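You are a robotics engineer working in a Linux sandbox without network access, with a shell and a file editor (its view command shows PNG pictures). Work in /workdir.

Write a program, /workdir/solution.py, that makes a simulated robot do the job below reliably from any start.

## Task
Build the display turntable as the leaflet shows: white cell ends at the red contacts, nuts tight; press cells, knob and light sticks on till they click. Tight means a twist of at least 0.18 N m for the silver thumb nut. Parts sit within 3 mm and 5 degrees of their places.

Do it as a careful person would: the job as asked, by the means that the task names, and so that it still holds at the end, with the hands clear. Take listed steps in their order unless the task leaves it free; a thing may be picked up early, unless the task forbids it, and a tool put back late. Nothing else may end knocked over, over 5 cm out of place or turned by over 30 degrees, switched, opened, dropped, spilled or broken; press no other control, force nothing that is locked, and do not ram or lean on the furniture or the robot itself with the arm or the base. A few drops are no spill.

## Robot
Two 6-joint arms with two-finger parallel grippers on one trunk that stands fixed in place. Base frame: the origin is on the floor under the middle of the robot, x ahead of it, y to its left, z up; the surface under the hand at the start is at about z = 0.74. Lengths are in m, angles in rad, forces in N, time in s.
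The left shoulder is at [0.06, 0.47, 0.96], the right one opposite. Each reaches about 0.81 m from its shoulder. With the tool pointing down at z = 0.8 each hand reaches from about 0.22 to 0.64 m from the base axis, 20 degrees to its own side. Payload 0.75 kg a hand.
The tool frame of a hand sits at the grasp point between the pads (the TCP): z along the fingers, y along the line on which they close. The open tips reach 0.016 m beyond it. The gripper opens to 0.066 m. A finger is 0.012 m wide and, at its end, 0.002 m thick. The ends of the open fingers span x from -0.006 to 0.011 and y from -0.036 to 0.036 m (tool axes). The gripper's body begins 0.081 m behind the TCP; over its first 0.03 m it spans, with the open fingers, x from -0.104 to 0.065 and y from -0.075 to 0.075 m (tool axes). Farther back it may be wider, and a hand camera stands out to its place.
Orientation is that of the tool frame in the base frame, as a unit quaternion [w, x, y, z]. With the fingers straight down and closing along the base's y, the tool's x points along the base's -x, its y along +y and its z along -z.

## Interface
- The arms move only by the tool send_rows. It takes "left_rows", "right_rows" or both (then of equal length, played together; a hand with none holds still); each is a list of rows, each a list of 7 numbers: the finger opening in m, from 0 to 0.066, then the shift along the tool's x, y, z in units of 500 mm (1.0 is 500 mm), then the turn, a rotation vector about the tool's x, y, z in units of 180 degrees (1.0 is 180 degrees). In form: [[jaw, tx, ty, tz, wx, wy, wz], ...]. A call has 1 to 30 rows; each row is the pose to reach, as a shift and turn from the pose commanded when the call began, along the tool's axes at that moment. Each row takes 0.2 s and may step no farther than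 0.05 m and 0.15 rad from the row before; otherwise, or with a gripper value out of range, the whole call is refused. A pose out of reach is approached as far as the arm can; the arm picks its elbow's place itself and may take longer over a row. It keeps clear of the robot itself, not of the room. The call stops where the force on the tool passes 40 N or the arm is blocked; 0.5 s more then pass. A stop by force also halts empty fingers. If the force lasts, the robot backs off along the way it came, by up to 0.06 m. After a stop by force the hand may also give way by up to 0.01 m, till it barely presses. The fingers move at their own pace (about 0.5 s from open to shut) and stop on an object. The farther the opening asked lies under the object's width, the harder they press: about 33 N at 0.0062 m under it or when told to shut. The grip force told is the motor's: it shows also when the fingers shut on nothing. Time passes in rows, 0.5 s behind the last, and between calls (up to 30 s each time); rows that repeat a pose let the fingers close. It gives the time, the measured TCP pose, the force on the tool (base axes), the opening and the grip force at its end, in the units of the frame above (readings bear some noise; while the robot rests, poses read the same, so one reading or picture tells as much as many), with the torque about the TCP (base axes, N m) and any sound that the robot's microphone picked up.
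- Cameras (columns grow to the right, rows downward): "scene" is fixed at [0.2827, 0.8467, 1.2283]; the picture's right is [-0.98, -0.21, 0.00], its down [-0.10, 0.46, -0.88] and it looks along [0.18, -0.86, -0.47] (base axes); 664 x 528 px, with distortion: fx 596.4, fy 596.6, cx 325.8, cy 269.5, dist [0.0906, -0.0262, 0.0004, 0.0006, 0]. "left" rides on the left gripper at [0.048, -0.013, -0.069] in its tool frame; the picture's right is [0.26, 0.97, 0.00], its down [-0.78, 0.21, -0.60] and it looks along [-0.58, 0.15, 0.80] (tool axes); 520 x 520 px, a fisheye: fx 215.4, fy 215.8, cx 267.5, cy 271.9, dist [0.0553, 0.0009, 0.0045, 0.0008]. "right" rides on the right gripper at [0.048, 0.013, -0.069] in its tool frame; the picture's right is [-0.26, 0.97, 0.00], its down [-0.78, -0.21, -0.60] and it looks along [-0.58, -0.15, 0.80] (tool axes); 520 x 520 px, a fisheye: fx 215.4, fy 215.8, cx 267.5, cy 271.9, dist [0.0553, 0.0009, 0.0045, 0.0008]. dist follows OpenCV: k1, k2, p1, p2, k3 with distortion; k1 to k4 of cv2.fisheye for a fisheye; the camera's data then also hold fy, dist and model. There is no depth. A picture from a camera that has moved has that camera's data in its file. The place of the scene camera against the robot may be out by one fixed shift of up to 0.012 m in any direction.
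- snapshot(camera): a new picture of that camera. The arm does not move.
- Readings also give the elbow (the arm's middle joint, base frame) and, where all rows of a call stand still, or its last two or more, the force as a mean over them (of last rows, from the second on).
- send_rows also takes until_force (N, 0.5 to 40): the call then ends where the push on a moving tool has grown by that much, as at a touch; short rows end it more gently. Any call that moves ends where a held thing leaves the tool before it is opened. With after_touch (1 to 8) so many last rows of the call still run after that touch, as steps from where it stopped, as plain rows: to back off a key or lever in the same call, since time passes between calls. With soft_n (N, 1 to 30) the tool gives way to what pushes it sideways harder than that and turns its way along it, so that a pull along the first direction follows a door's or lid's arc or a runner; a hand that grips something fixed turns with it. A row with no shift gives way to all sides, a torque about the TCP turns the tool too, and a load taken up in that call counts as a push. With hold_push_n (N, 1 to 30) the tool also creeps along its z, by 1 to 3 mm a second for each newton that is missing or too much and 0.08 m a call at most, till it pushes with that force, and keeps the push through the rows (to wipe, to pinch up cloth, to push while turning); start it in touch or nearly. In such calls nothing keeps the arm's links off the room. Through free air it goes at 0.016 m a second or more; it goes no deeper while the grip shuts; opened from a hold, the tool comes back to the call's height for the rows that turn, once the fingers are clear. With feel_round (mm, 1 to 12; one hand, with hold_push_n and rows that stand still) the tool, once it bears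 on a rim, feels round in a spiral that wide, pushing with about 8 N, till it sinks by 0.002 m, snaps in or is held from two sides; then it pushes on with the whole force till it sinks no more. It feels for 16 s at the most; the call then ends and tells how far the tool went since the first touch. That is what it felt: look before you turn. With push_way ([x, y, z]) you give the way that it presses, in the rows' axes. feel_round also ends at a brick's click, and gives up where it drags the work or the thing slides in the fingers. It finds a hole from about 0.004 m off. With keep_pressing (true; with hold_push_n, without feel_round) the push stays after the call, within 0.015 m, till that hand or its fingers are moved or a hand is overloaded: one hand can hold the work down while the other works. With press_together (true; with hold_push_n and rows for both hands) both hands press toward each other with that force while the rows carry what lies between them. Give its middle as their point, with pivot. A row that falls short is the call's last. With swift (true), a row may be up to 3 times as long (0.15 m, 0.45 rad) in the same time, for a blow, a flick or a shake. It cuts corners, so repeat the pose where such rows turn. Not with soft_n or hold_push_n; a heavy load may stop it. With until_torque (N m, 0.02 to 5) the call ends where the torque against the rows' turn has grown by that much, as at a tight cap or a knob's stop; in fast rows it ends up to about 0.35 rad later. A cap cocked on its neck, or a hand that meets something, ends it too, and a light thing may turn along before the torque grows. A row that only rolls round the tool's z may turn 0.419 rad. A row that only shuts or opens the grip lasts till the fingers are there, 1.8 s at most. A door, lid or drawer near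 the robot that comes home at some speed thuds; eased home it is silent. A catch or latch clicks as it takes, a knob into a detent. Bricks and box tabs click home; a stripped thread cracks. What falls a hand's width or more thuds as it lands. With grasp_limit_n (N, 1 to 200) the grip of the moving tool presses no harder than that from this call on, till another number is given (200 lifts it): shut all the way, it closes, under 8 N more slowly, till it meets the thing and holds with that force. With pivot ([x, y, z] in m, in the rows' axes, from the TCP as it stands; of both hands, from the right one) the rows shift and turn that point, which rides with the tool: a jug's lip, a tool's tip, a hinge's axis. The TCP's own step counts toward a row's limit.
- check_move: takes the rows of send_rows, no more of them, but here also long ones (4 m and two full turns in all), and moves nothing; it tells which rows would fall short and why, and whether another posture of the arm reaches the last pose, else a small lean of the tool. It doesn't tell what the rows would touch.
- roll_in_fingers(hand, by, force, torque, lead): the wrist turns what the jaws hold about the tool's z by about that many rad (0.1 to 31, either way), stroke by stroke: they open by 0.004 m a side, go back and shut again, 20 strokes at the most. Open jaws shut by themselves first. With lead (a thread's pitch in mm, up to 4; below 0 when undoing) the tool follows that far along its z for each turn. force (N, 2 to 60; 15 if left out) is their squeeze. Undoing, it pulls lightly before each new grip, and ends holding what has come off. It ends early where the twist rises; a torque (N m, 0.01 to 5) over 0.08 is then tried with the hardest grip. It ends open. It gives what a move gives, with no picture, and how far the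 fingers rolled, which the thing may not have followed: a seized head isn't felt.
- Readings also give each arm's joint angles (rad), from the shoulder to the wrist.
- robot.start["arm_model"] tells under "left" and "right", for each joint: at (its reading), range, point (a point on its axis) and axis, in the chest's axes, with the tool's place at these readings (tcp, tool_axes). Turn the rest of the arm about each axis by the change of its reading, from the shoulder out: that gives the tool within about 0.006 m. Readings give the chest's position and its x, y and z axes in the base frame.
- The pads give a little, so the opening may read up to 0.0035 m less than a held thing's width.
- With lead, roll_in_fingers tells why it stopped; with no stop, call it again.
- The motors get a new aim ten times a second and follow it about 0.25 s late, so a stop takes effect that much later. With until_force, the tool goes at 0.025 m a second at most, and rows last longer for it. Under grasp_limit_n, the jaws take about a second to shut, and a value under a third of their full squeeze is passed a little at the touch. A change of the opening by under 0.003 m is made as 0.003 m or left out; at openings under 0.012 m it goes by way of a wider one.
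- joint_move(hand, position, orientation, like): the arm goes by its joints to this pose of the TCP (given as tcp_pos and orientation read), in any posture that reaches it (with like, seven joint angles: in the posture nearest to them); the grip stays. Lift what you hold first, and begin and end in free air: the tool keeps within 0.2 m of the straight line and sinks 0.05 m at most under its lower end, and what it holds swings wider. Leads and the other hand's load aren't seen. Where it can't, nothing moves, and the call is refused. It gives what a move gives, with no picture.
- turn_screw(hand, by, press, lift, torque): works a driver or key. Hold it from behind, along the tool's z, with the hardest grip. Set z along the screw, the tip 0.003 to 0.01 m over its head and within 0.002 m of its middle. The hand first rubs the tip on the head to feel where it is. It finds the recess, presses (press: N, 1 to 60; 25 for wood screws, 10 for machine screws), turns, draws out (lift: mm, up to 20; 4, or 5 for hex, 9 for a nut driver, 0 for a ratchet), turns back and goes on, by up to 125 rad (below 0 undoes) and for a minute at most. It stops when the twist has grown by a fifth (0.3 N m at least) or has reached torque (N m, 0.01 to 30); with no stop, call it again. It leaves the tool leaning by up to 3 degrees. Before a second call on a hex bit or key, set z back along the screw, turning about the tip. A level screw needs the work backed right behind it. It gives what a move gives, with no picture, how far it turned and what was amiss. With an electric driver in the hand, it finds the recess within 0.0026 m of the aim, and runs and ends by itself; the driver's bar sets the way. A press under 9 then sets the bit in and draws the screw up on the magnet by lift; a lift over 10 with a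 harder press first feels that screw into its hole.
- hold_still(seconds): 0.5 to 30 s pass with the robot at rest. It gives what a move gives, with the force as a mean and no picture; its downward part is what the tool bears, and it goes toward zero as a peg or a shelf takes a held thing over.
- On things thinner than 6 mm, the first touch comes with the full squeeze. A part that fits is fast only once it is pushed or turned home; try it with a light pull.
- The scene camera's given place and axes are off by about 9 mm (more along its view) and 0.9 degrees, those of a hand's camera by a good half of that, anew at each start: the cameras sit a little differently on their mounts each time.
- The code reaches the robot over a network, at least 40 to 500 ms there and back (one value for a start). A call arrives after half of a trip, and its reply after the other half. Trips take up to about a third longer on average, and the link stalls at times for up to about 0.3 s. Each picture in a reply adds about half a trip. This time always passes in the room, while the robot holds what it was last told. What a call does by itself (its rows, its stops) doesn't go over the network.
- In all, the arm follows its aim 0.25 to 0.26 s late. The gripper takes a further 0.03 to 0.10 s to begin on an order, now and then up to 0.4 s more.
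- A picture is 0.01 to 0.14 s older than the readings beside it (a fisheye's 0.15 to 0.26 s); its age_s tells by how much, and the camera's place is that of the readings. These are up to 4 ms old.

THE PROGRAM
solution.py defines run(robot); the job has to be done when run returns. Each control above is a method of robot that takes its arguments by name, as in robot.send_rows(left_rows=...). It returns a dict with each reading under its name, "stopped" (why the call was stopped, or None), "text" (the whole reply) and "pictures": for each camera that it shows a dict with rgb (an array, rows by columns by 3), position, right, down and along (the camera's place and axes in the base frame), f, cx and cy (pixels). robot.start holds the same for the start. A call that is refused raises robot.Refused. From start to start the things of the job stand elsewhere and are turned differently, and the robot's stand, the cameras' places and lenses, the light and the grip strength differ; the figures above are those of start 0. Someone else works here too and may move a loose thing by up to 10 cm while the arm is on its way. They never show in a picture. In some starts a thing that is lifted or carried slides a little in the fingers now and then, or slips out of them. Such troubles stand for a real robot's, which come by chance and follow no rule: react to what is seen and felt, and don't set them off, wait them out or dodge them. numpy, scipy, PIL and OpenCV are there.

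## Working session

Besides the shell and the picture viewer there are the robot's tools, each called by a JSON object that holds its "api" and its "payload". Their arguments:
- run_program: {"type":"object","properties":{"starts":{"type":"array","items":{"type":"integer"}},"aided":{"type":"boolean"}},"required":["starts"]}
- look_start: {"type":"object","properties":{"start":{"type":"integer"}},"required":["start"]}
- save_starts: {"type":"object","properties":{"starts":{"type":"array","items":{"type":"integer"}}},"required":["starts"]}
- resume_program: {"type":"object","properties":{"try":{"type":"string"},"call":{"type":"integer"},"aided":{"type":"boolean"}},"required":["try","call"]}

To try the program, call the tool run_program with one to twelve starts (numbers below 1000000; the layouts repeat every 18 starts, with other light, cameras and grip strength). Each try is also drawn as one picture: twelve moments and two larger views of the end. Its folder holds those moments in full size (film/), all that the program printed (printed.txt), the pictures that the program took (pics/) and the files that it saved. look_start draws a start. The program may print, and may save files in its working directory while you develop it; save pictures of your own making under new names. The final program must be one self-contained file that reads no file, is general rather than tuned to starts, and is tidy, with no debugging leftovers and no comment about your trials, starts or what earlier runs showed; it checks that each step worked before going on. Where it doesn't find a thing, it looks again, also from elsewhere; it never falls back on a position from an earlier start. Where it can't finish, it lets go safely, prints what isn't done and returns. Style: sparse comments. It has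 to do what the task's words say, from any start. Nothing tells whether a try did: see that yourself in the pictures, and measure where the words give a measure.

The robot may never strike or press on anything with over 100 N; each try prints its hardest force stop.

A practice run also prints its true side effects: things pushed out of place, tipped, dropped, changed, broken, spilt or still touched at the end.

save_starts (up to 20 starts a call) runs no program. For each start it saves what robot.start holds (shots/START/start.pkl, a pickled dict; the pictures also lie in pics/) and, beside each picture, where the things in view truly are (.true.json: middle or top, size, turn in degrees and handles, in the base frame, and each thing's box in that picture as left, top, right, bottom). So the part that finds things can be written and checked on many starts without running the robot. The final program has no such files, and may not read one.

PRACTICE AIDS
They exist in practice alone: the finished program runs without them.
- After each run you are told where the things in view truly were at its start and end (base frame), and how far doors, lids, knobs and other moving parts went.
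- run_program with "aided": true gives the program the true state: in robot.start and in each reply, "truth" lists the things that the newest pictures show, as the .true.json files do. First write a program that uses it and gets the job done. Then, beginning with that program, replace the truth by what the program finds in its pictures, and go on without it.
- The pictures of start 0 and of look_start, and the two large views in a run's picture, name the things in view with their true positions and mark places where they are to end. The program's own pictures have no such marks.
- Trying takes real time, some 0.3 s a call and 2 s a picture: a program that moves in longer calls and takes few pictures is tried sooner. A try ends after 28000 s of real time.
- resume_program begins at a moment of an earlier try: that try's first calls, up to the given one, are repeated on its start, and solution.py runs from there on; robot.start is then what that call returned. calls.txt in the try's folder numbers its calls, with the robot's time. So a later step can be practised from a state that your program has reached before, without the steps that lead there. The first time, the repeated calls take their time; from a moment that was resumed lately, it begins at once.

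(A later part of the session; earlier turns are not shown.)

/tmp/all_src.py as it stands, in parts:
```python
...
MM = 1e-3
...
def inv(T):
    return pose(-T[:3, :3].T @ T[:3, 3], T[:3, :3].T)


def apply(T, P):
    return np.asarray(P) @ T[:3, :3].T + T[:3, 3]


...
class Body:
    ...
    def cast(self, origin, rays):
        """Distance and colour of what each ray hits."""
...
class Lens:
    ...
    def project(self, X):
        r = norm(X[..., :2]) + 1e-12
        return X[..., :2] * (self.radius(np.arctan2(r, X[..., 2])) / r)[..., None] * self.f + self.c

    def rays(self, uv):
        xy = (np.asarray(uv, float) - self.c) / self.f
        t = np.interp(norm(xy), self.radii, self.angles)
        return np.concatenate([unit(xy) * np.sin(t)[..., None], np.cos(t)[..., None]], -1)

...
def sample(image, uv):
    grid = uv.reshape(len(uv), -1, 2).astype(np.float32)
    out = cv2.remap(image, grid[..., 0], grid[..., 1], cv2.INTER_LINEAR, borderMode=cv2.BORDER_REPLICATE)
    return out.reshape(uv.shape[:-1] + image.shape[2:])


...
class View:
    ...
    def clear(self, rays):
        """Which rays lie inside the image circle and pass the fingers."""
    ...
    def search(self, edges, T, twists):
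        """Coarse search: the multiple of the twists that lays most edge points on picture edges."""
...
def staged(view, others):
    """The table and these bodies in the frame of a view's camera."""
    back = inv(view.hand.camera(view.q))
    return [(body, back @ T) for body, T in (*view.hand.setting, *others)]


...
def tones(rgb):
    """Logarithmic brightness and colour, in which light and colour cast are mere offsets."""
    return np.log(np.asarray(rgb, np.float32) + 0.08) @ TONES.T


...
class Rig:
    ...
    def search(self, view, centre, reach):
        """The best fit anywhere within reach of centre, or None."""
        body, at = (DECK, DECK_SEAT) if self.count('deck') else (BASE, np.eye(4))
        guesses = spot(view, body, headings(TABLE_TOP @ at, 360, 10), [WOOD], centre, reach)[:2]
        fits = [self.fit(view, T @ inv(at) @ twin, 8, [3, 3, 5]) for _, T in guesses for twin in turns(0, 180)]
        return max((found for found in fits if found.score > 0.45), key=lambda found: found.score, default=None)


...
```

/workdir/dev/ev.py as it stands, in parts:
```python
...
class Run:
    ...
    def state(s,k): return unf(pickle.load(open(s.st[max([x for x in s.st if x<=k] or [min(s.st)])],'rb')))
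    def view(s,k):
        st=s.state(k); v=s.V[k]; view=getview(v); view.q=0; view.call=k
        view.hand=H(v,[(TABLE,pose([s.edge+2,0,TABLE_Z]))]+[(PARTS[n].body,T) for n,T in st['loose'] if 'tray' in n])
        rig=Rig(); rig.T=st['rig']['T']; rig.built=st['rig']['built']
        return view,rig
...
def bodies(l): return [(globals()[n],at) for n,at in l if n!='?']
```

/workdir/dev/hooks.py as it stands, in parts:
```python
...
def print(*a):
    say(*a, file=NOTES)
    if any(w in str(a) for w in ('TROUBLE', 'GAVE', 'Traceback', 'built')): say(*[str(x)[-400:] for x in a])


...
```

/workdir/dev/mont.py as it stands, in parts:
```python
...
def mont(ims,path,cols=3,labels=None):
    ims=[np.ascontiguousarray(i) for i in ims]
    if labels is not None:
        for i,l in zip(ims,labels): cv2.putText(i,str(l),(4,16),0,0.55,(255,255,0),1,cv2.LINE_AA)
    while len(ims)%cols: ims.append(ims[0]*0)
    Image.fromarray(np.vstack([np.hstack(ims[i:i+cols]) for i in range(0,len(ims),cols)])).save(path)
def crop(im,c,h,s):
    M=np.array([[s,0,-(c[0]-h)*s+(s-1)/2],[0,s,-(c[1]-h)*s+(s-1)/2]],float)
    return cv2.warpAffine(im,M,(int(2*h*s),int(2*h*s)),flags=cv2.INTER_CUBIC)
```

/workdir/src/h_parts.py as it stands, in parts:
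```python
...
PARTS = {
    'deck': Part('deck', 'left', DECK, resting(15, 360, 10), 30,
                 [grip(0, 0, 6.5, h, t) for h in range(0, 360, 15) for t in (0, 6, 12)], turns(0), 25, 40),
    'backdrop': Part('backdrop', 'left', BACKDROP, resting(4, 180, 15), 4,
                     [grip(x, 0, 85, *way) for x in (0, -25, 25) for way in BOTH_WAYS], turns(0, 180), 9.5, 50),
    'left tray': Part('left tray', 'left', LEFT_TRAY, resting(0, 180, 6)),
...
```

```bash
cd /workdir; python3 - <<'EOF'
import glob,re,collections
D=collections.defaultdict(list)
for f in sorted(glob.glob('runs/048_*/notes.txt')):
    s=f.split('start')[1].split('/')[0]
    for l in open(f):
        m=re.search(r'DROP (\w+) (\d+) at \[(.*?)\] lies \[(.*?)\] tilt (\d+)',l)
        if m:
            a=[float(x) for x in m[3].split()]; b=[float(x) for x in m[4].split()]
            D[m[1]].append(f"{s}/{m[2]}:h{a[2]-740:.0f} z{b[2]-740:.0f} d{((a[0]-b[0])**2+(a[1]-b[1])**2)**.5:.0f} t{m[5]}")
        elif 'trouble2' in l or 'Error' in l or 'trouble' in l and 'INJ' not in l: print(s,l.strip()[:110])
for k,v in D.items(): print(k,' | '.join(v))
EOF
```

```text
20 342@582    trouble2 knob list index out of range
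20 358@608    trouble2 stick list index out of range
20 373@632    trouble2 stick list index out of range
21 242@362    trouble stopped in row 4 (left hand): the force on the tool passed its limit at 48 N (the readings 
21 347@499    trouble2 knob list index out of range
21 364@522    trouble2 stick list index out of range
21 381@545    trouble2 stick list index out of range
22 353@550    trouble2 knob list index out of range
22 370@578    trouble2 stick list index out of range
25 344@490    trouble2 knob list index out of range
25 360@509    trouble2 stick list index out of range
25 376@528    trouble2 stick list index out of range
29 323@487    trouble2 knob list index out of range
29 341@513    trouble2 stick list index out of range
29 357@534    trouble2 stick list index out of range
32 341@512    trouble2 knob list index out of range
32 360@540    trouble2 stick list index out of range
32 377@564    trouble2 stick list index out of range
32 504@746    trouble the deck cannot be picked up
motor 20/74:h101 z20 d18 t19 | 21/82:h100 z17 d48 t0 | 22/83:h101 z20 d37 t15 | 25/80:h44 z19 d7 t0 | 29/77:h76 z17 d4 t0 | 32/74:h100 z17 d5 t0
cell 20/93:h78 z23 d41 t169 | 20/112:h80 z13 d108 t53 | 21/101:h83 z13 d133 t101 | 21/119:h117 z13 d42 t163 | 22/102:h117 z17 d53 t6 | 22/121:h114 z17 d2 t4 | 25/98:h116 z17 d2 t11 | 25/118:h79 z23 d8 t2 | 29/95:h118 z13 d21 t132 | 32/94:h119 z17 d48 t64 | 32/113:h116 z17 d6 t4
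orange 20/133:h119 z30 d80 t0 | 21/138:h121 z28 d4 t0 | 22/139:h120 z28 d80 t0 | 25/138:h96 z23 d49 t119 | 29/115:h98 z28 d6 t0 | 32/133:h124 z28 d68 t0
blue 20/151:h101 z14 d7 t0 | 21/157:h102 z14 d4 t0 | 22/159:h105 z16 d25 t0 | 25/156:h102 z14 d3 t0 | 29/135:h82 z17 d34 t117 | 32/151:h106 z14 d17 t0
green 20/170:h105 z18 d13 t137 | 21/176:h107 z10 d53 t180 | 22/178:h105 z10 d45 t0 | 25/174:h106 z14 d62 t0 | 29/153:h81 z12 d39 t137 | 32/170:h99 z14 d2 t0
nut 20/189:h100 z12 d67 t90 | 20/208:h99 z12 d61 t0 | 20/226:h99 z12 d6 t0 | 20/245:h100 z12 d112 t90 | 21/196:h100 z16 d93 t90 | 21/215:h99 z12 d60 t0 | 21/235:h100 z16 d291 t90 | 21/250:h43 z16 d24 t90 | 22/197:h96 z12 d4 t0 | 22/218:h102 z18 d41 t20 | 22/236:h98 z18 d91 t20 | 22/255:h98 z18 d139 t20 | 25/194:h100 z31 d48 t7 | 25/212:h94 z14 d11 t0 | 25/230:h99 z14 d128 t0 | 25/249:h100 z31 d155 t7 | 29/173:h99 z14 d66 t47 | 29/191:h97 z14 d57 t47 | 29/210:h101 z12 d34 t0 | 29/228:h98 z14 d268 t47 | 32/190:h96 z12 d2 t0 | 32/210:h96 z12 d325 t0 | 32/231:h103 z12 d199 t0 | 32/249:h101 z14 d38 t0
wheel 20/264:h98 z13 d12 t90 | 20/282:h102 z7 d31 t90 | 20/301:h98 z11 d65 t90 | 20/322:h98 z14 d36 t0 | 21/268:h103 z11 d151 t90 | 21/289:h104 z11 d63 t90 | 21/308:h103 z11 d38 t90 | 21/326:h96 z13 d49 t90 | 22/274:h100 z11 d17 t90 | 22/295:h101 z14 d127 t180 | 22/313:h103 z27 d40 t90 | 22/331:h100 z13 d14 t90 | 25/268:h99 z11 d5 t90 | 25/286:h102 z12 d69 t0 | 25/305:h101 z13 d117 t90 | 25/324:h102 z11 d85 t90 | 29/248:h91 z21 d2 t91 | 29/266:h101 z10 d76 t147 | 29/284:h102 z11 d34 t90 | 29/302:h95 z7 d119 t90 | 32/267:h103 z13 d45 t90 | 32/285:h104 z11 d39 t90 | 32/304:h102 z7 d227 t90 | 32/322:h104 z11 d48 t90
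backdrop 20/391:h188 z29 d169 t101 | 21/397:h176 z25 d20 t67 | 22/386:h193 z31 d67 t75 | 25/391:h187 z39 d66 t89 | 29/374:h180 z6 d110 t86 | 32/394:h187 z33 d140 t90
platter 20/411:h109 z41 d89 t29 | 21/416:h109 z27 d56 t0 | 22/407:h120 z25 d57 t4 | 25/410:h114 z34 d68 t17 | 29/396:h115 z37 d44 t20 | 32/413:h109 z25 d54 t8
deck 20/431:h113 z23 d63 t0 | 21/438:h114 z45 d45 t18 | 22/429:h114 z48 d55 t15 | 25/432:h115 z45 d76 t18 | 29/418:h111 z57 d23 t15 | 32/512:h76 z23 d12 t0
```

```bash
cd /workdir && ls runs | tr '\n' ' '; grep -c "held thing left" runs/*/printed.txt | grep -v ":0" | tr '\n' ' '; echo; for f in $(grep -l "held thing left" runs/0[0-3]*/printed.txt runs/04[01]*/printed.txt); do echo "== $f"; grep -n -m2 -B2 "held thing left" $f | cut -c1-130; done | head -90
```

```text
002_start1 003_start0 004_start11 004_start14 005_start14 006_start2 006_start3 006_start7 008_start2 008_start3 009_start3 009_start7 010_start3 010_start7 011_start3 011_start7 012_start3 013_start16 013_start2 014_start1 015_start1 016_start1 017_start1 018_start1 019_start1 020_start1 021_start1 022_start1 023_start1 024_start1 025_start1 026_start1 027_start0 027_start16 027_start31 027_start5 027_start8 028_start5 029_start0 030_start0 031_start0 032_start0 033_start0 034_start0 035_start0 036_start0 037_start0 038_start0 039_start0 040_start0 041_start1 041_start2 042_start3 042_start4 042_start5 042_start6 043_start1 043_start13 043_start4 043_start5 043_start6 043_start9 044_start0 044_start10 044_start11 044_start2 044_start7 044_start8 045_start0 046_start0 047_start0 048_start20 048_start21 048_start22 048_start25 048_start29 048_start32 runs/009_start3/printed.txt:1 runs/014_start1/printed.txt:1 runs/015_start1/printed.txt:1 runs/016_start1/printed.txt:1 runs/017_start1/printed.txt:1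 runs/035_start0/printed.txt:1 runs/041_start1/printed.txt:2 runs/042_start4/printed.txt:1 runs/042_start6/printed.txt:1 runs/043_start1/printed.txt:1 runs/043_start13/printed.txt:1 runs/043_start4/printed.txt:1 runs/044_start8/printed.txt:1 
== runs/009_start3/printed.txt
32-2 [-51.    1.1  11.4] [  1.7  -3.4 -11.2] [-0.03  0.01  0.08] None
33-3 [-51.4   1.7  19.4] [  1.7  -0.4 -11.1] [ 0.02 -0.01  0.09] None
34:4 [-47.5   0.2  34.2] [-0.1 -0.4 -0.1] [-0.08 -0.04  0.01] stopped in row 3 (left hand): the held thing left the tool; the comm
== runs/014_start1/printed.txt
3-32@81 handle left 0.804 [-0.9 -0.1 -1.4]
4-33@83 widths (11.8)
5:   #34 send_rows: left joints allow a turn about the tool's z of: [2.967, -2.967] | stopped in row 4 (left hand): the held thing
== runs/015_start1/printed.txt
7-53@117 handle right 0.783 [-0.3 0.2 -0.7]
8-54@118 widths (13.6 13.6)
9:   #55 send_rows: left joints allow a turn about the tool's z of: [2.967, -2.967] | right joints allow a turn about the tool's z
== runs/016_start1/printed.txt
22-75@152   lag (([6.6 -3.4 -0.8] [-0.0 -25.0 16.1 -6.6 2.3 10.0] 13.6) ([-20.7 18.1 -1.5] [-52.2 -17.4 3.6 10.0 5.4 -10.0] 13.6))
23-76@154   lag (([-6.6 -2.7 -1.5] [-13.3 -20.9 1.8 2.1 9.6 -0.6] 13.6) ([-4.5 -5.4 -2.1] [-51.2 -7.5 -21.4 3.7 8.6 -8.7] 13.9))
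24:   #77 send_rows: left joints allow a turn about the tool's z of: [4.014, -2.094] | right joints allow a turn about the tool's 
== runs/017_start1/printed.txt
3-28@72 stance [0.406 0.0601] -90 0.0647 8.18
4-35@85 handle left 0.8 [-1.8 1.7 -2.8] 5.6 18
5:   #39 send_rows: stopped in row 5 (left hand): the held thing left the tool; the commanded pose is now the measured one
== runs/035_start0/printed.txt
12-383@662 turned 6.11 [-2.2 1.0 6.7] [-1.6 2.9 1.0] 0.15 w 23.1 lag -0.005 0.7
13-384@663 turned 6.22 [-3.5 2.9 6.7] [-1.4 2.6 0.0] 0.45 w 23.3 lag -0.024 0.02
14:   #385 send_rows: stopped in row 3 (left hand): the held thing left the tool; the commanded pose is now the measured one
== runs/041_start1/printed.txt
344-953@1564 pick thumb nut 1 45 [-0.2 -0.6 -0.4] lean 0.00895
345-958@1572   gripped [0.0 -0.1 2.4] 23.2
346:   #959 send_rows: stopped in row 4 (left hand): the held thing left the tool; the commanded pose is now the measured one
347:959@1574 TROUBLE stopped in row 4 (left hand): the held thing left the tool; the commanded pose is now the measured one
```

```bash
cd /workdir/dev && cat > drops.py <<'EOF'
from ev import *
def drops(pattern='048_*'):
    out=[]
    for f in sorted(glob.glob(f'/workdir/runs/{pattern}/notes.txt')):
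        run=f.split('/')[-2]
        for l in open(f):
            m=re.search(r'DROP (\w+) (\d+) at \[(.*?)\] lies \[(.*?)\] tilt (\d+)',l)
            if m: out.append((run,m[1],int(m[2]),np.array([float(x) for x in m[4].split()])*MM,int(m[5])))
    return out
RUNS={}
def get(run):
    if run not in RUNS:
        if len(RUNS)>1: RUNS.clear()
        RUNS[run]=Run(run)
    return RUNS[run]
def close(run,k,p,h=45,s=4):
    R=get(run); k2=min(x for x in R.V if x>k); view,rig=R.view(k2)
    c=view.lens.project(apply(inv(R.V[k2]['cam']),p)).round().astype(int)
    return crop(bright(view.rgb),tuple(np.clip(c,h,519-h)),h,s)
EOF
cat > a_tmp.py <<'EOF'
from drops import *
D=drops()
want=[('20',189),('20',245),('21',250),('29',173),('22',218),('25',194),('20',170),('21',176),('29',135),('25',138),('20',322),('22',295),('29',266),('20',74),('20',93),('25',118),('20',411),('29',418),('32',394),('21',397)]
ims=[];labs=[]
for s,k in want:
    d=next(d for d in D if d[0].endswith('start'+s) and d[2]==k)
    big=d[1] in('deck','platter','backdrop')
    ims.append(close(d[0],k,d[3],*((150,1) if big else (50,3)))); labs.append(f'{s}/{k} {d[1]} t{d[4]}')
mont(ims,'/workdir/dev/m1.png',5,labs)
EOF
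python3 a_tmp.py
```

```text
(no output)
```

View /workdir/dev/m1.png

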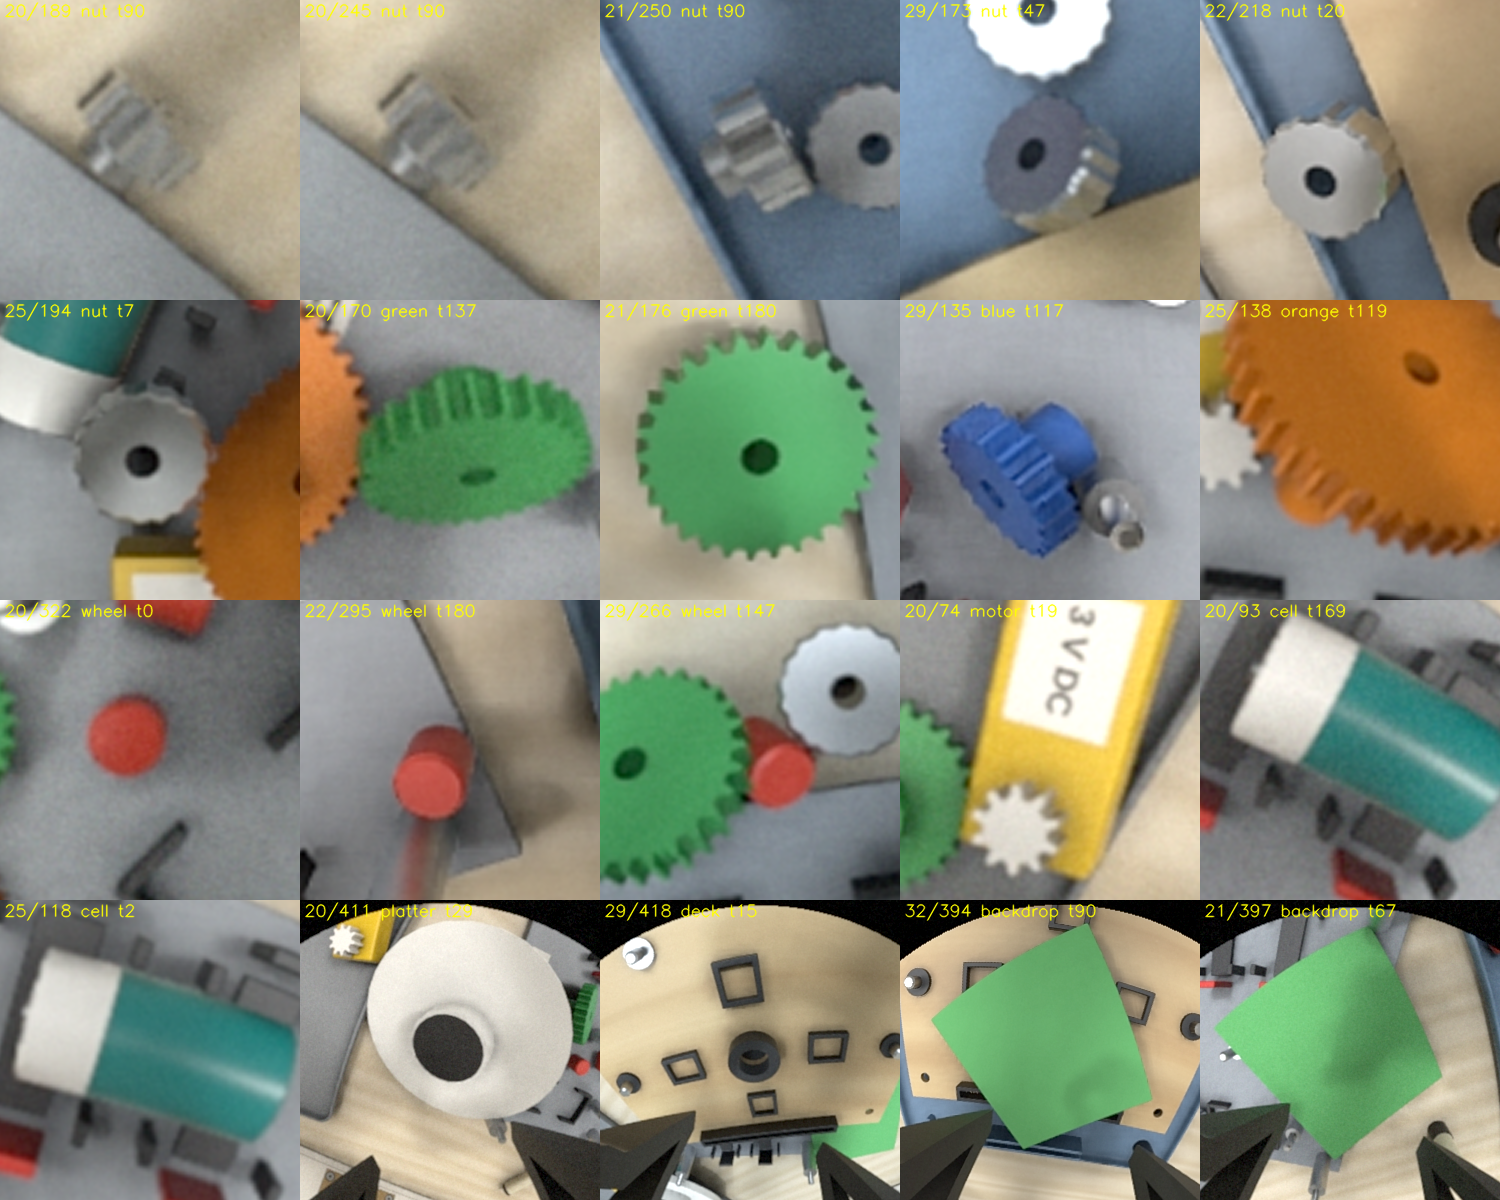

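```bash
cd /workdir/dev && cat > a_tmp.py <<'EOF'
from drops import *
import collections
names={tuple(np.round(v,3)):k for k,v in globals().items() if isinstance(v,tuple) and len(v)==3 and k.isupper() and all(isinstance(x,float) for x in v)}
S=collections.defaultdict(list)
for run in ['044_start0','044_start2','044_start7','044_start10','044_start11','043_start4','043_start13']:
    R=Run(run); ks=sorted(R.V); st0=min(R.st)
    for k in [k for k in ks if st0-14<k<=st0]+[k for k in ks if k>st0][::9]:
        view,rig=R.view(k); st=R.state(k)
        if k>st0 and R.V[k]['w']<0.06: continue
        scene=rig.scene()+[(PARTS[n].body,T) for n,T in st['loose']]
        if k>st0:
            l=[l for l in R.LOG if l['call']==k and 'shift' in l]
            if not l or l[-1]['name'] in('?','BASE'): continue
            scene=bodies(l[-1]['others'])+[(globals()[l[-1]['name']],l[-1]['T'])]
        uv=np.stack(np.meshgrid(np.arange(40,480,2.),np.arange(40,480,2.)),-1); rays=view.lens.rays(uv).reshape(-1,3)
        depth=np.full(len(rays),9.); col=np.zeros((len(rays),3)); ident=np.full(len(rays),-1); table=[]
        for body,T in staged(view,scene):
            d,c=body.cast(inv(T)[:3,3],rays@T[:3,:3]); m=d<depth; depth[m]=d[m]; col[m]=c[m]
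            nm=next(k for k,v in globals().items() if v is body and k!='body')
            for u in np.unique(c[m].round(4),axis=0):
                top=tuple(np.round(u,3)) in names; base=u if top else u/body.shade
                ident[m&(np.abs(c-u).sum(1)<1e-3)]=len(table); table.append((nm,names.get(tuple(np.round(base,3)),'?'),'top' if top else 'side'))
        P=apply(R.V[k]['cam'],rays*depth[:,None]); ok=view.clear(rays)&(P[:,0]<0.66)&(np.abs(P[:,1])<0.55)&(depth<0.45)
        res=tones(sample(view.rgb,uv).reshape(-1,3)*(0.75/np.percentile(view.rgb,92)))-tones(col)
        off=np.median(res[ok],0); res-=off
        for i,key in enumerate(table):
            m=cv2.erode(((ident==i)&ok).reshape(uv.shape[:2]).astype(np.uint8),np.ones((3,3))).ravel()>0
            if m.sum()>6: S[key].append(np.percentile(res[m],[15,50,85],axis=0))
for key in sorted(S):
    a=np.array(S[key])
    if len(a)>3: print(' '.join(key).ljust(26),len(a),'med',np.median(a[:,1],0),'sd',np.std(a[:,1],0),'spread',np.median(a[:,2]-a[:,0],0)/2)
EOF
python3 a_tmp.py
```

```text
BACKDROP GREEN top         21 med [-0.26  0.42  0.09] sd [0.15 0.06 0.07] spread [0.1  0.05 0.06]
BASE BLACK side            7 med [0.11 0.06 0.11] sd [0.11 0.04 0.06] spread [0.08 0.04 0.03]
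BASE BLACK top             11 med [0.45 0.02 0.05] sd [0.13 0.01 0.01] spread [0.04 0.02 0.02]
BASE PLATE top             42 med [0.14 0.07 0.13] sd [0.34 0.02 0.04] spread [0.07 0.01 0.01]
BASE STEEL side            37 med [0.28 0.08 0.18] sd [0.11 0.05 0.08] spread [0.13 0.04 0.07]
BASE WHITE top             17 med [-0.24  0.04  0.07] sd [0.22 0.01 0.03] spread [0.23 0.01 0.01]
BLUE_GEAR BLUE side        5 med [-0.43  0.05  0.1 ] sd [0.15 0.11 0.06] spread [0.08 0.1  0.06]
BLUE_GEAR BLUE top         17 med [0.08 0.42 0.53] sd [0.17 0.11 0.12] spread [0.19 0.05 0.06]
CELL TEAL side             36 med [0.06 0.56 0.24] sd [0.27 0.3  0.13] spread [0.18 0.27 0.1 ]
CELL TEAL top              10 med [-0.49  0.8   0.33] sd [0.45 0.32 0.14] spread [0.06 0.07 0.04]
CELL WHITE side            28 med [-0.09  0.03  0.05] sd [0.3  0.17 0.08] spread [0.06 0.01 0.01]
CELL WHITE top             6 med [-1.23  0.34  0.17] sd [0.17 0.17 0.09] spread [0.13 0.08 0.03]
DECK BLACK side            17 med [0.15 0.23 0.4 ] sd [0.11 0.04 0.08] spread [0.12 0.06 0.07]
DECK BLACK top             25 med [0.27 0.03 0.1 ] sd [0.23 0.06 0.07] spread [0.2  0.07 0.07]
DECK GLOSS top             5 med [1.01 0.09 0.19] sd [0.47 0.04 0.07] spread [0.03 0.01 0.01]
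DECK PLY top               38 med [-0.03 -0.08 -0.1 ] sd [0.09 0.02 0.04] spread [0.15 0.03 0.03]
DECK STEEL top             5 med [0.39 0.05 0.14] sd [0.38 0.04 0.04] spread [0.16 0.02 0.02]
GREEN_GEAR GREEN side      5 med [-0.19 -0.19  0.05] sd [0.05 0.05 0.02] spread [0.06 0.03 0.05]
GREEN_GEAR GREEN top       30 med [-0.06  0.24 -0.01] sd [0.07 0.08 0.01] spread [0.06 0.05 0.02]
KNOB BLACK top             5 med [-0.27  0.    0.04] sd [0.1  0.02 0.01] spread [0.1  0.03 0.03]
KNOB GLOSS top             23 med [0.2  0.02 0.05] sd [0.16 0.01 0.01] spread [0.02 0.02 0.01]
LEFT_TRAY SLATE side       12 med [-0.02  0.15  0.21] sd [0.29 0.15 0.2 ] spread [0.15 0.05 0.05]
LEFT_TRAY SLATE top        41 med [-0.02  0.02  0.03] sd [0.14 0.04 0.05] spread [0.16 0.03 0.02]
MOTOR WHITE top            23 med [-0.01  0.04  0.05] sd [0.08 0.01 0.01] spread [0.09 0.01 0.01]
MOTOR YELLOW side          5 med [-0.18  0.02 -0.33] sd [0.25 0.03 0.27] spread [0.09 0.03 0.1 ]
MOTOR YELLOW top           18 med [ 0.15  0.01 -0.52] sd [0.24 0.02 0.19] spread [0.04 0.01 0.07]
NUT BLACK top              8 med [0.32 0.01 0.08] sd [0.48 0.15 0.21] spread [0.16 0.02 0.02]
NUT SILVER top             45 med [-0.11 -0.01  0.01] sd [0.33 0.03 0.05] spread [0.04 0.01 0.01]
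ORANGE_GEAR ORANGE top     34 med [-0.19 -0.04 -0.08] sd [0.15 0.04 0.13] spread [0.23 0.05 0.13]
PLATTER GLOSS top          18 med [-0.26  0.04  0.08] sd [0.09 0.01 0.01] spread [0.04 0.03 0.03]
PLATTER WHITE top          26 med [-0.08  0.03  0.04] sd [0.09 0.01 0.01] spread [0.08 0.01 0.01]
RIGHT_TRAY GREY side       17 med [-0.15  0.03  0.07] sd [0.2  0.05 0.1 ] spread [0.12 0.03 0.04]
RIGHT_TRAY GREY top        46 med [ 0.02 -0.    0.01] sd [0.08 0.02 0.04] spread [0.09 0.01 0.01]
STICK BLACK side           7 med [-0.02 -0.09 -0.02] sd [0.12 0.13 0.16] spread [0.06 0.04 0.06]
STICK BLACK top            4 med [0.27 0.05 0.1 ] sd [0.23 0.02 0.04] spread [0.03 0.03 0.02]
STICK CREAM side           24 med [-0.13  0.06  0.06] sd [0.11 0.03 0.04] spread [0.06 0.02 0.02]
TABLE WOOD top             69 med [ 0.01 -0.   -0.03] sd [0.05 0.02 0.04] spread [0.09 0.01 0.03]
WHEEL RED top              45 med [ 0.28 -0.58 -0.17] sd [0.25 0.1  0.11] spread [0.19 0.13 0.09]
```

```bash
cd /workdir; wc -l src/*.py; ls dev | head -80; cat dev/mk.sh; ls runs | tail -20
```

```text
   85 src/a_geom.py
  155 src/b_models.py
  185 src/c_vision.py
   44 src/d_hand.py
   45 src/e_kin.py
  207 src/f_arm.py
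   66 src/g_hand.py
  123 src/g_spot.py
  124 src/h_parts.py
   57 src/i_rig.py
  217 src/j_bench.py
  115 src/k_haul.py
  255 src/l_build.py
  200 src/m_job.py
 1878 total
a_tmp.py
arm0.py
ba.py
ba_base.py
ba_deck.py
ba_parts.py
base_g.pkl
cam.py
deck_g.pkl
drops.py
ds.py
dz.py
ed.py
env.py
ev.py
finger_fit.py
fingers.pkl
hooks.py
ident.py
j_old.py
kin.py
kit0.py
leaf1.png
leaf2.png
lib0.py
lv.py
m1.png
m2.png
mk.sh
mont.py
obs009.pkl
ortho.py
parts0.py
plot.py
pm.py
scenes0.png
scenes1.png
scenes2.png
sm.py
src_043
src_044
t1.py
t2.py
t3.py
t4.py
t5.py
t6.py
truths.py
x1.py
x10.py
x2.py
x3.py
x4.py
x5.py
x6.py
x7.py
x8.py
x9.py
#!/bin/bash
# mk.sh script.py : solution.py = pieces + dev hooks + script
cd /workdir; cat src/[a-y]_*.py dev/hooks.py "$@" > solution.py; python3 -c "import ast;ast.parse(open('solution.py').read())"
043_start13
043_start4
043_start5
043_start6
043_start9
044_start0
044_start10
044_start11
044_start2
044_start7
044_start8
045_start0
046_start0
047_start0
048_start20
048_start21
048_start22
048_start25
048_start29
048_start32
```

```bash
cd /workdir; cat src/m_job.py
```

```text
# ---------------------------------------------------------------- the job

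TURN, PITCH = 2 * np.pi, 1 * MM
SLOT_POSES = [pose(R=rot([lean * DEG, 0, 0])) for lean in (0, -3.5, 3.5, -7, 7)]
SLOT_POSES += [pose(np.array([-5 * way, 0, 4.7]) * MM, rot_y(5 * way * DEG)) for way in SIDES]
STANCES = {0: STEPS[:1], 1: STEPS[1:3], 2: STEPS[2:3], 3: STEPS[3:]}


class Task:
    """One step of the leaflet and how far it has come."""

    def __init__(self, kind, at):
        self.kind, self.part, self.at, self.hand = kind, PARTS[kind], at, None
        self.hold, self.fast, self.angle, self.twists = None, False, 0, []


class Builder(Handler):
    def __init__(self, robot):
        super().__init__(robot)
        self.faults = Trouble, robot.Refused, np.linalg.LinAlgError

    def screw(self, task):
        """Turns the held nut until it is tight. Near the end it goes in small steps, lest the nut be wrung out of the fingers."""
        hand, twists = task.hand, task.twists
        first, last = 2.0 * hand.sign, -ROLL_LIMIT * hand.sign
        hand.bear(3)
        centre, aim = hand.tool[:3, 3], hand.aim
        while task.angle > -3 * TURN:
            while True:
                side, before = hand.tool[:3, 1], hand.q[5]
                centre = centre + side * (side @ (hand.tool[:3, 3] - centre))
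                rise = np.array(twists[-3:]) - np.median(twists[:7]) if twists else np.zeros(1)
                if rise[-1] > 0.27 or rise.min() > 0.2:
                    note('  tight', task.angle / TURN, np.median(twists[:7]), np.array(twists[-6:]) * 100)
                    return
                if abs(last - hand.aim[5]) < 0.05:
                    break
                step = max(task.angle - 0.5 * TURN, 0.3 if rise[-1] < 0.08 else 0.15)
                hand.roll(hand.aim[5] - hand.sign * min(step, abs(last - hand.aim[5])), aim)
                task.angle -= abs(hand.q[5] - before)
                centre[2] -= abs(hand.q[5] - before) / TURN * PITCH
                twists.append(hand.torque[2])
            hand.set_jaw(0.034)
            hand.roll(first, hand.slack())
            hand.settle(hand.aimed(centre, 0, -hand.sign * first), 0.8 * MM, 3)
            hand.set_jaw(0)
            if not task.part.fills(hand.width):
                raise Trouble('the nut has left the fingers')
            aim = hand.slack()
        task.hold = None
        raise Trouble('the nut does not come tight')

    def take(self, task):
        left, right = self.hands.values()
        task.hand = None
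        if len(self.rig.built) in STANCES:
            self.arrange(STANCES[len(self.rig.built)])
        if task.kind == 'deck':
            self.relocate()
        hands, target = sorted([left, right], key=lambda hand: hand.side != task.part.side), self.rig.T @ task.at
        if task.kind == 'nut':
            hands = [right if span(left, target) > max(span(right, target), 0.575) else left]
        task.at = self.fetch(task.kind, task.at, hands, task.part.grips)
        task.hand = self.held[0]

    def insert(self, task):
        hand = task.hand
        hand.clicked = task.fast = False
        T = self.lower(task.at)
        task.hold, task.angle, task.twists = self.held[2], 6.25 * TURN - abs(hand.q[5] - hand.joints(T)[5]), []

    def fasten(self, task):
        """Brings a part that is in its seat home, and lets it go."""
        hand, part, T, nut = task.hand, task.part, self.rig.T @ task.at, task.kind == 'nut'
        if not self.held:
            self.travel(hand, hand.raised(T @ task.hold, (T @ task.hold)[2, 3] + 0.035))
            if not self.grasp(hand, part, lifted(T, max(task.angle, 0) / TURN * PITCH * nut), task.hold):
                task.hold, self.last_seen, self.astray = None, T[:3, 3], True
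                raise Trouble(f'the {part.name} has left its seat')
            if not nut:
                self.seat(hand, part, T @ task.hold)
        if nut:
            self.screw(task)
        self.release(hand, part)
        if part.click and not (hand.clicked or part.tall):
            corners = apply(T, part.body.corners())
            self.press(hand, np.r_[corners[:, :2].mean(0), corners[:, 2].max()])
        task.fast = hand.clicked or not part.click

    def sighted(self, task, view):
        """Where a view shows the part against its seat, or None."""
        body = task.part.body
        if body is BACKDROP:
            starts, shift = SLOT_POSES, [2.5, 1, 1.5]
        else:
            starts, shift = [np.eye(4)], [1.5, 1.5, 2]
            self.rig.see(view, others=[(body, self.rig.T @ task.at)])
        T = self.rig.T @ task.at
        fits = [locate(view, body, T @ start, shift, [1.5, 1.5, 1], self.scene(), T[:3, :3]) for start in starts]
        found = max(fits, key=lambda found: found.score * found.count ** 0.5)
        note('  check', found.score, found.count, (found.T - T)[:3, 3] / MM, rotvec(T[:3, :3].T @ found.T[:3, :3]) / DEG)
        return found.T if found.score > 0.4 else None

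    def sits(self, task):
        """Whether the part is seen in its place. One that only leans or stands high is gripped again, any other is fetched anew."""
        hand, seen = task.hand, None
        for spin in (None, 0.8, -0.8):
            view = hand.look() if spin is None else self.watch(hand, (self.rig.T @ task.at)[:3, 3], 0.2, 0.3, spin)
            seen, T = self.sighted(task, view), self.rig.T @ task.at
            if seen is not None:
                off, axis = seen[:3, 3] - T[:3, 3], (inv(T) @ seen)[:3, 2]
                if norm(off[:2]) < 3 * MM and off[2] < 3.5 * MM and norm(axis[:2]) < (2.4 if task.kind == 'backdrop' else 5) * DEG:
                    return True
                if task.kind == 'backdrop' and norm(off) < 4 * MM and abs(axis[0]) < 1.5 * DEG:
                    task.fast = False
                    return False
        if task.kind == 'nut':
            task.fast = seen is None
            return task.fast
        task.hold, task.fast, self.last_seen, self.astray = None, False, T[:3, 3], seen is None
        self.loose[:0] = [(task.kind, seen)] * (seen is not None)
        return False

    def install(self, task):
        if task.hold is None:
            if not self.held:
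                self.take(task)
            self.insert(task)
            checkpoint(self, 'entered', task)
        if not task.fast:
            self.fasten(task)
        if not (task.hand.clicked and task.part.click or self.sits(task) and task.fast):
            raise Trouble(f'the {task.part.name} is not home yet')
        self.rig.built.append((task.kind, task.at))

    def free_hands(self, task, keep=False):
        """Brings the hands into free air. A part on its way to its seat may be kept, any other is put back."""
        if self.held:
            hand, part, hold = self.held
            if hand is task.hand and hand.clicked and part.click:
                task.hold = hold
            if task.hold is not None or not part.fills(hand.width):
                self.last_seen, self.held, self.astray = hand.tool[:3, 3], None, task.hold is None
        busy = [hand for hand in self.hands.values() if hand.side in self.out]
        empty = [hand for hand in busy if not (self.held and self.held[0] is hand)]
        if empty:
            play({hand: hand.ramp(hand.aim, hand.slack(), 0.04) for hand in empty})
            set_jaws({hand: hand.width + 0.012 for hand in empty})
        for hand in busy:
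            hand.rise(max(TABLE_Z + 0.11 - hand.tool[2, 3], 0.025))
            hand.jump(hand.slack())
        if empty:
            set_jaws(dict.fromkeys(empty, OPEN))
        if self.held and not (keep and self.held[0] is task.hand):
            self.set_down(*self.source)

    def persist(self, step, task):
        """Tries a step again and again, as long as there is hope."""
        for tries in range(8):
            try:
                if tries:
                    self.free_hands(task, tries % 4)
                    if self.front and not task.fast:
                        self.relocate()
                return step()
            except self.faults as fault:
                note('TROUBLE', fault)
                last = fault
        raise Trouble(last)

    def build(self):
        task = Task(*STEPS[0])
        try:
            if not self.front:
                self.persist(self.explore, task)
                checkpoint(self, 'explored')
            for step in STEPS[len(self.rig.built):]:
                task = Task(*step)
                self.persist(lambda: self.install(task), task)
                checkpoint(self, f'done {len(self.rig.built) - 1}')
            print('The turntable is built.')
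        except Trouble as trouble:
            rest = ', '.join(PARTS[kind].name for kind, _ in STEPS[len(self.rig.built):])
            print(f'GAVE UP: {trouble}. Not fitted: {rest}.')
        self.withdraw(task)

    def withdraw(self, task):
        for tries in range(3):
            try:
                if tries or len(self.rig.built) < len(STEPS):
                    self.free_hands(task)
                return self.park(*self.hands.values())
            except self.faults as fault:
                print(f'The hands are not clear yet: {fault}.')


def run(robot):
    Builder(robot).build()
```

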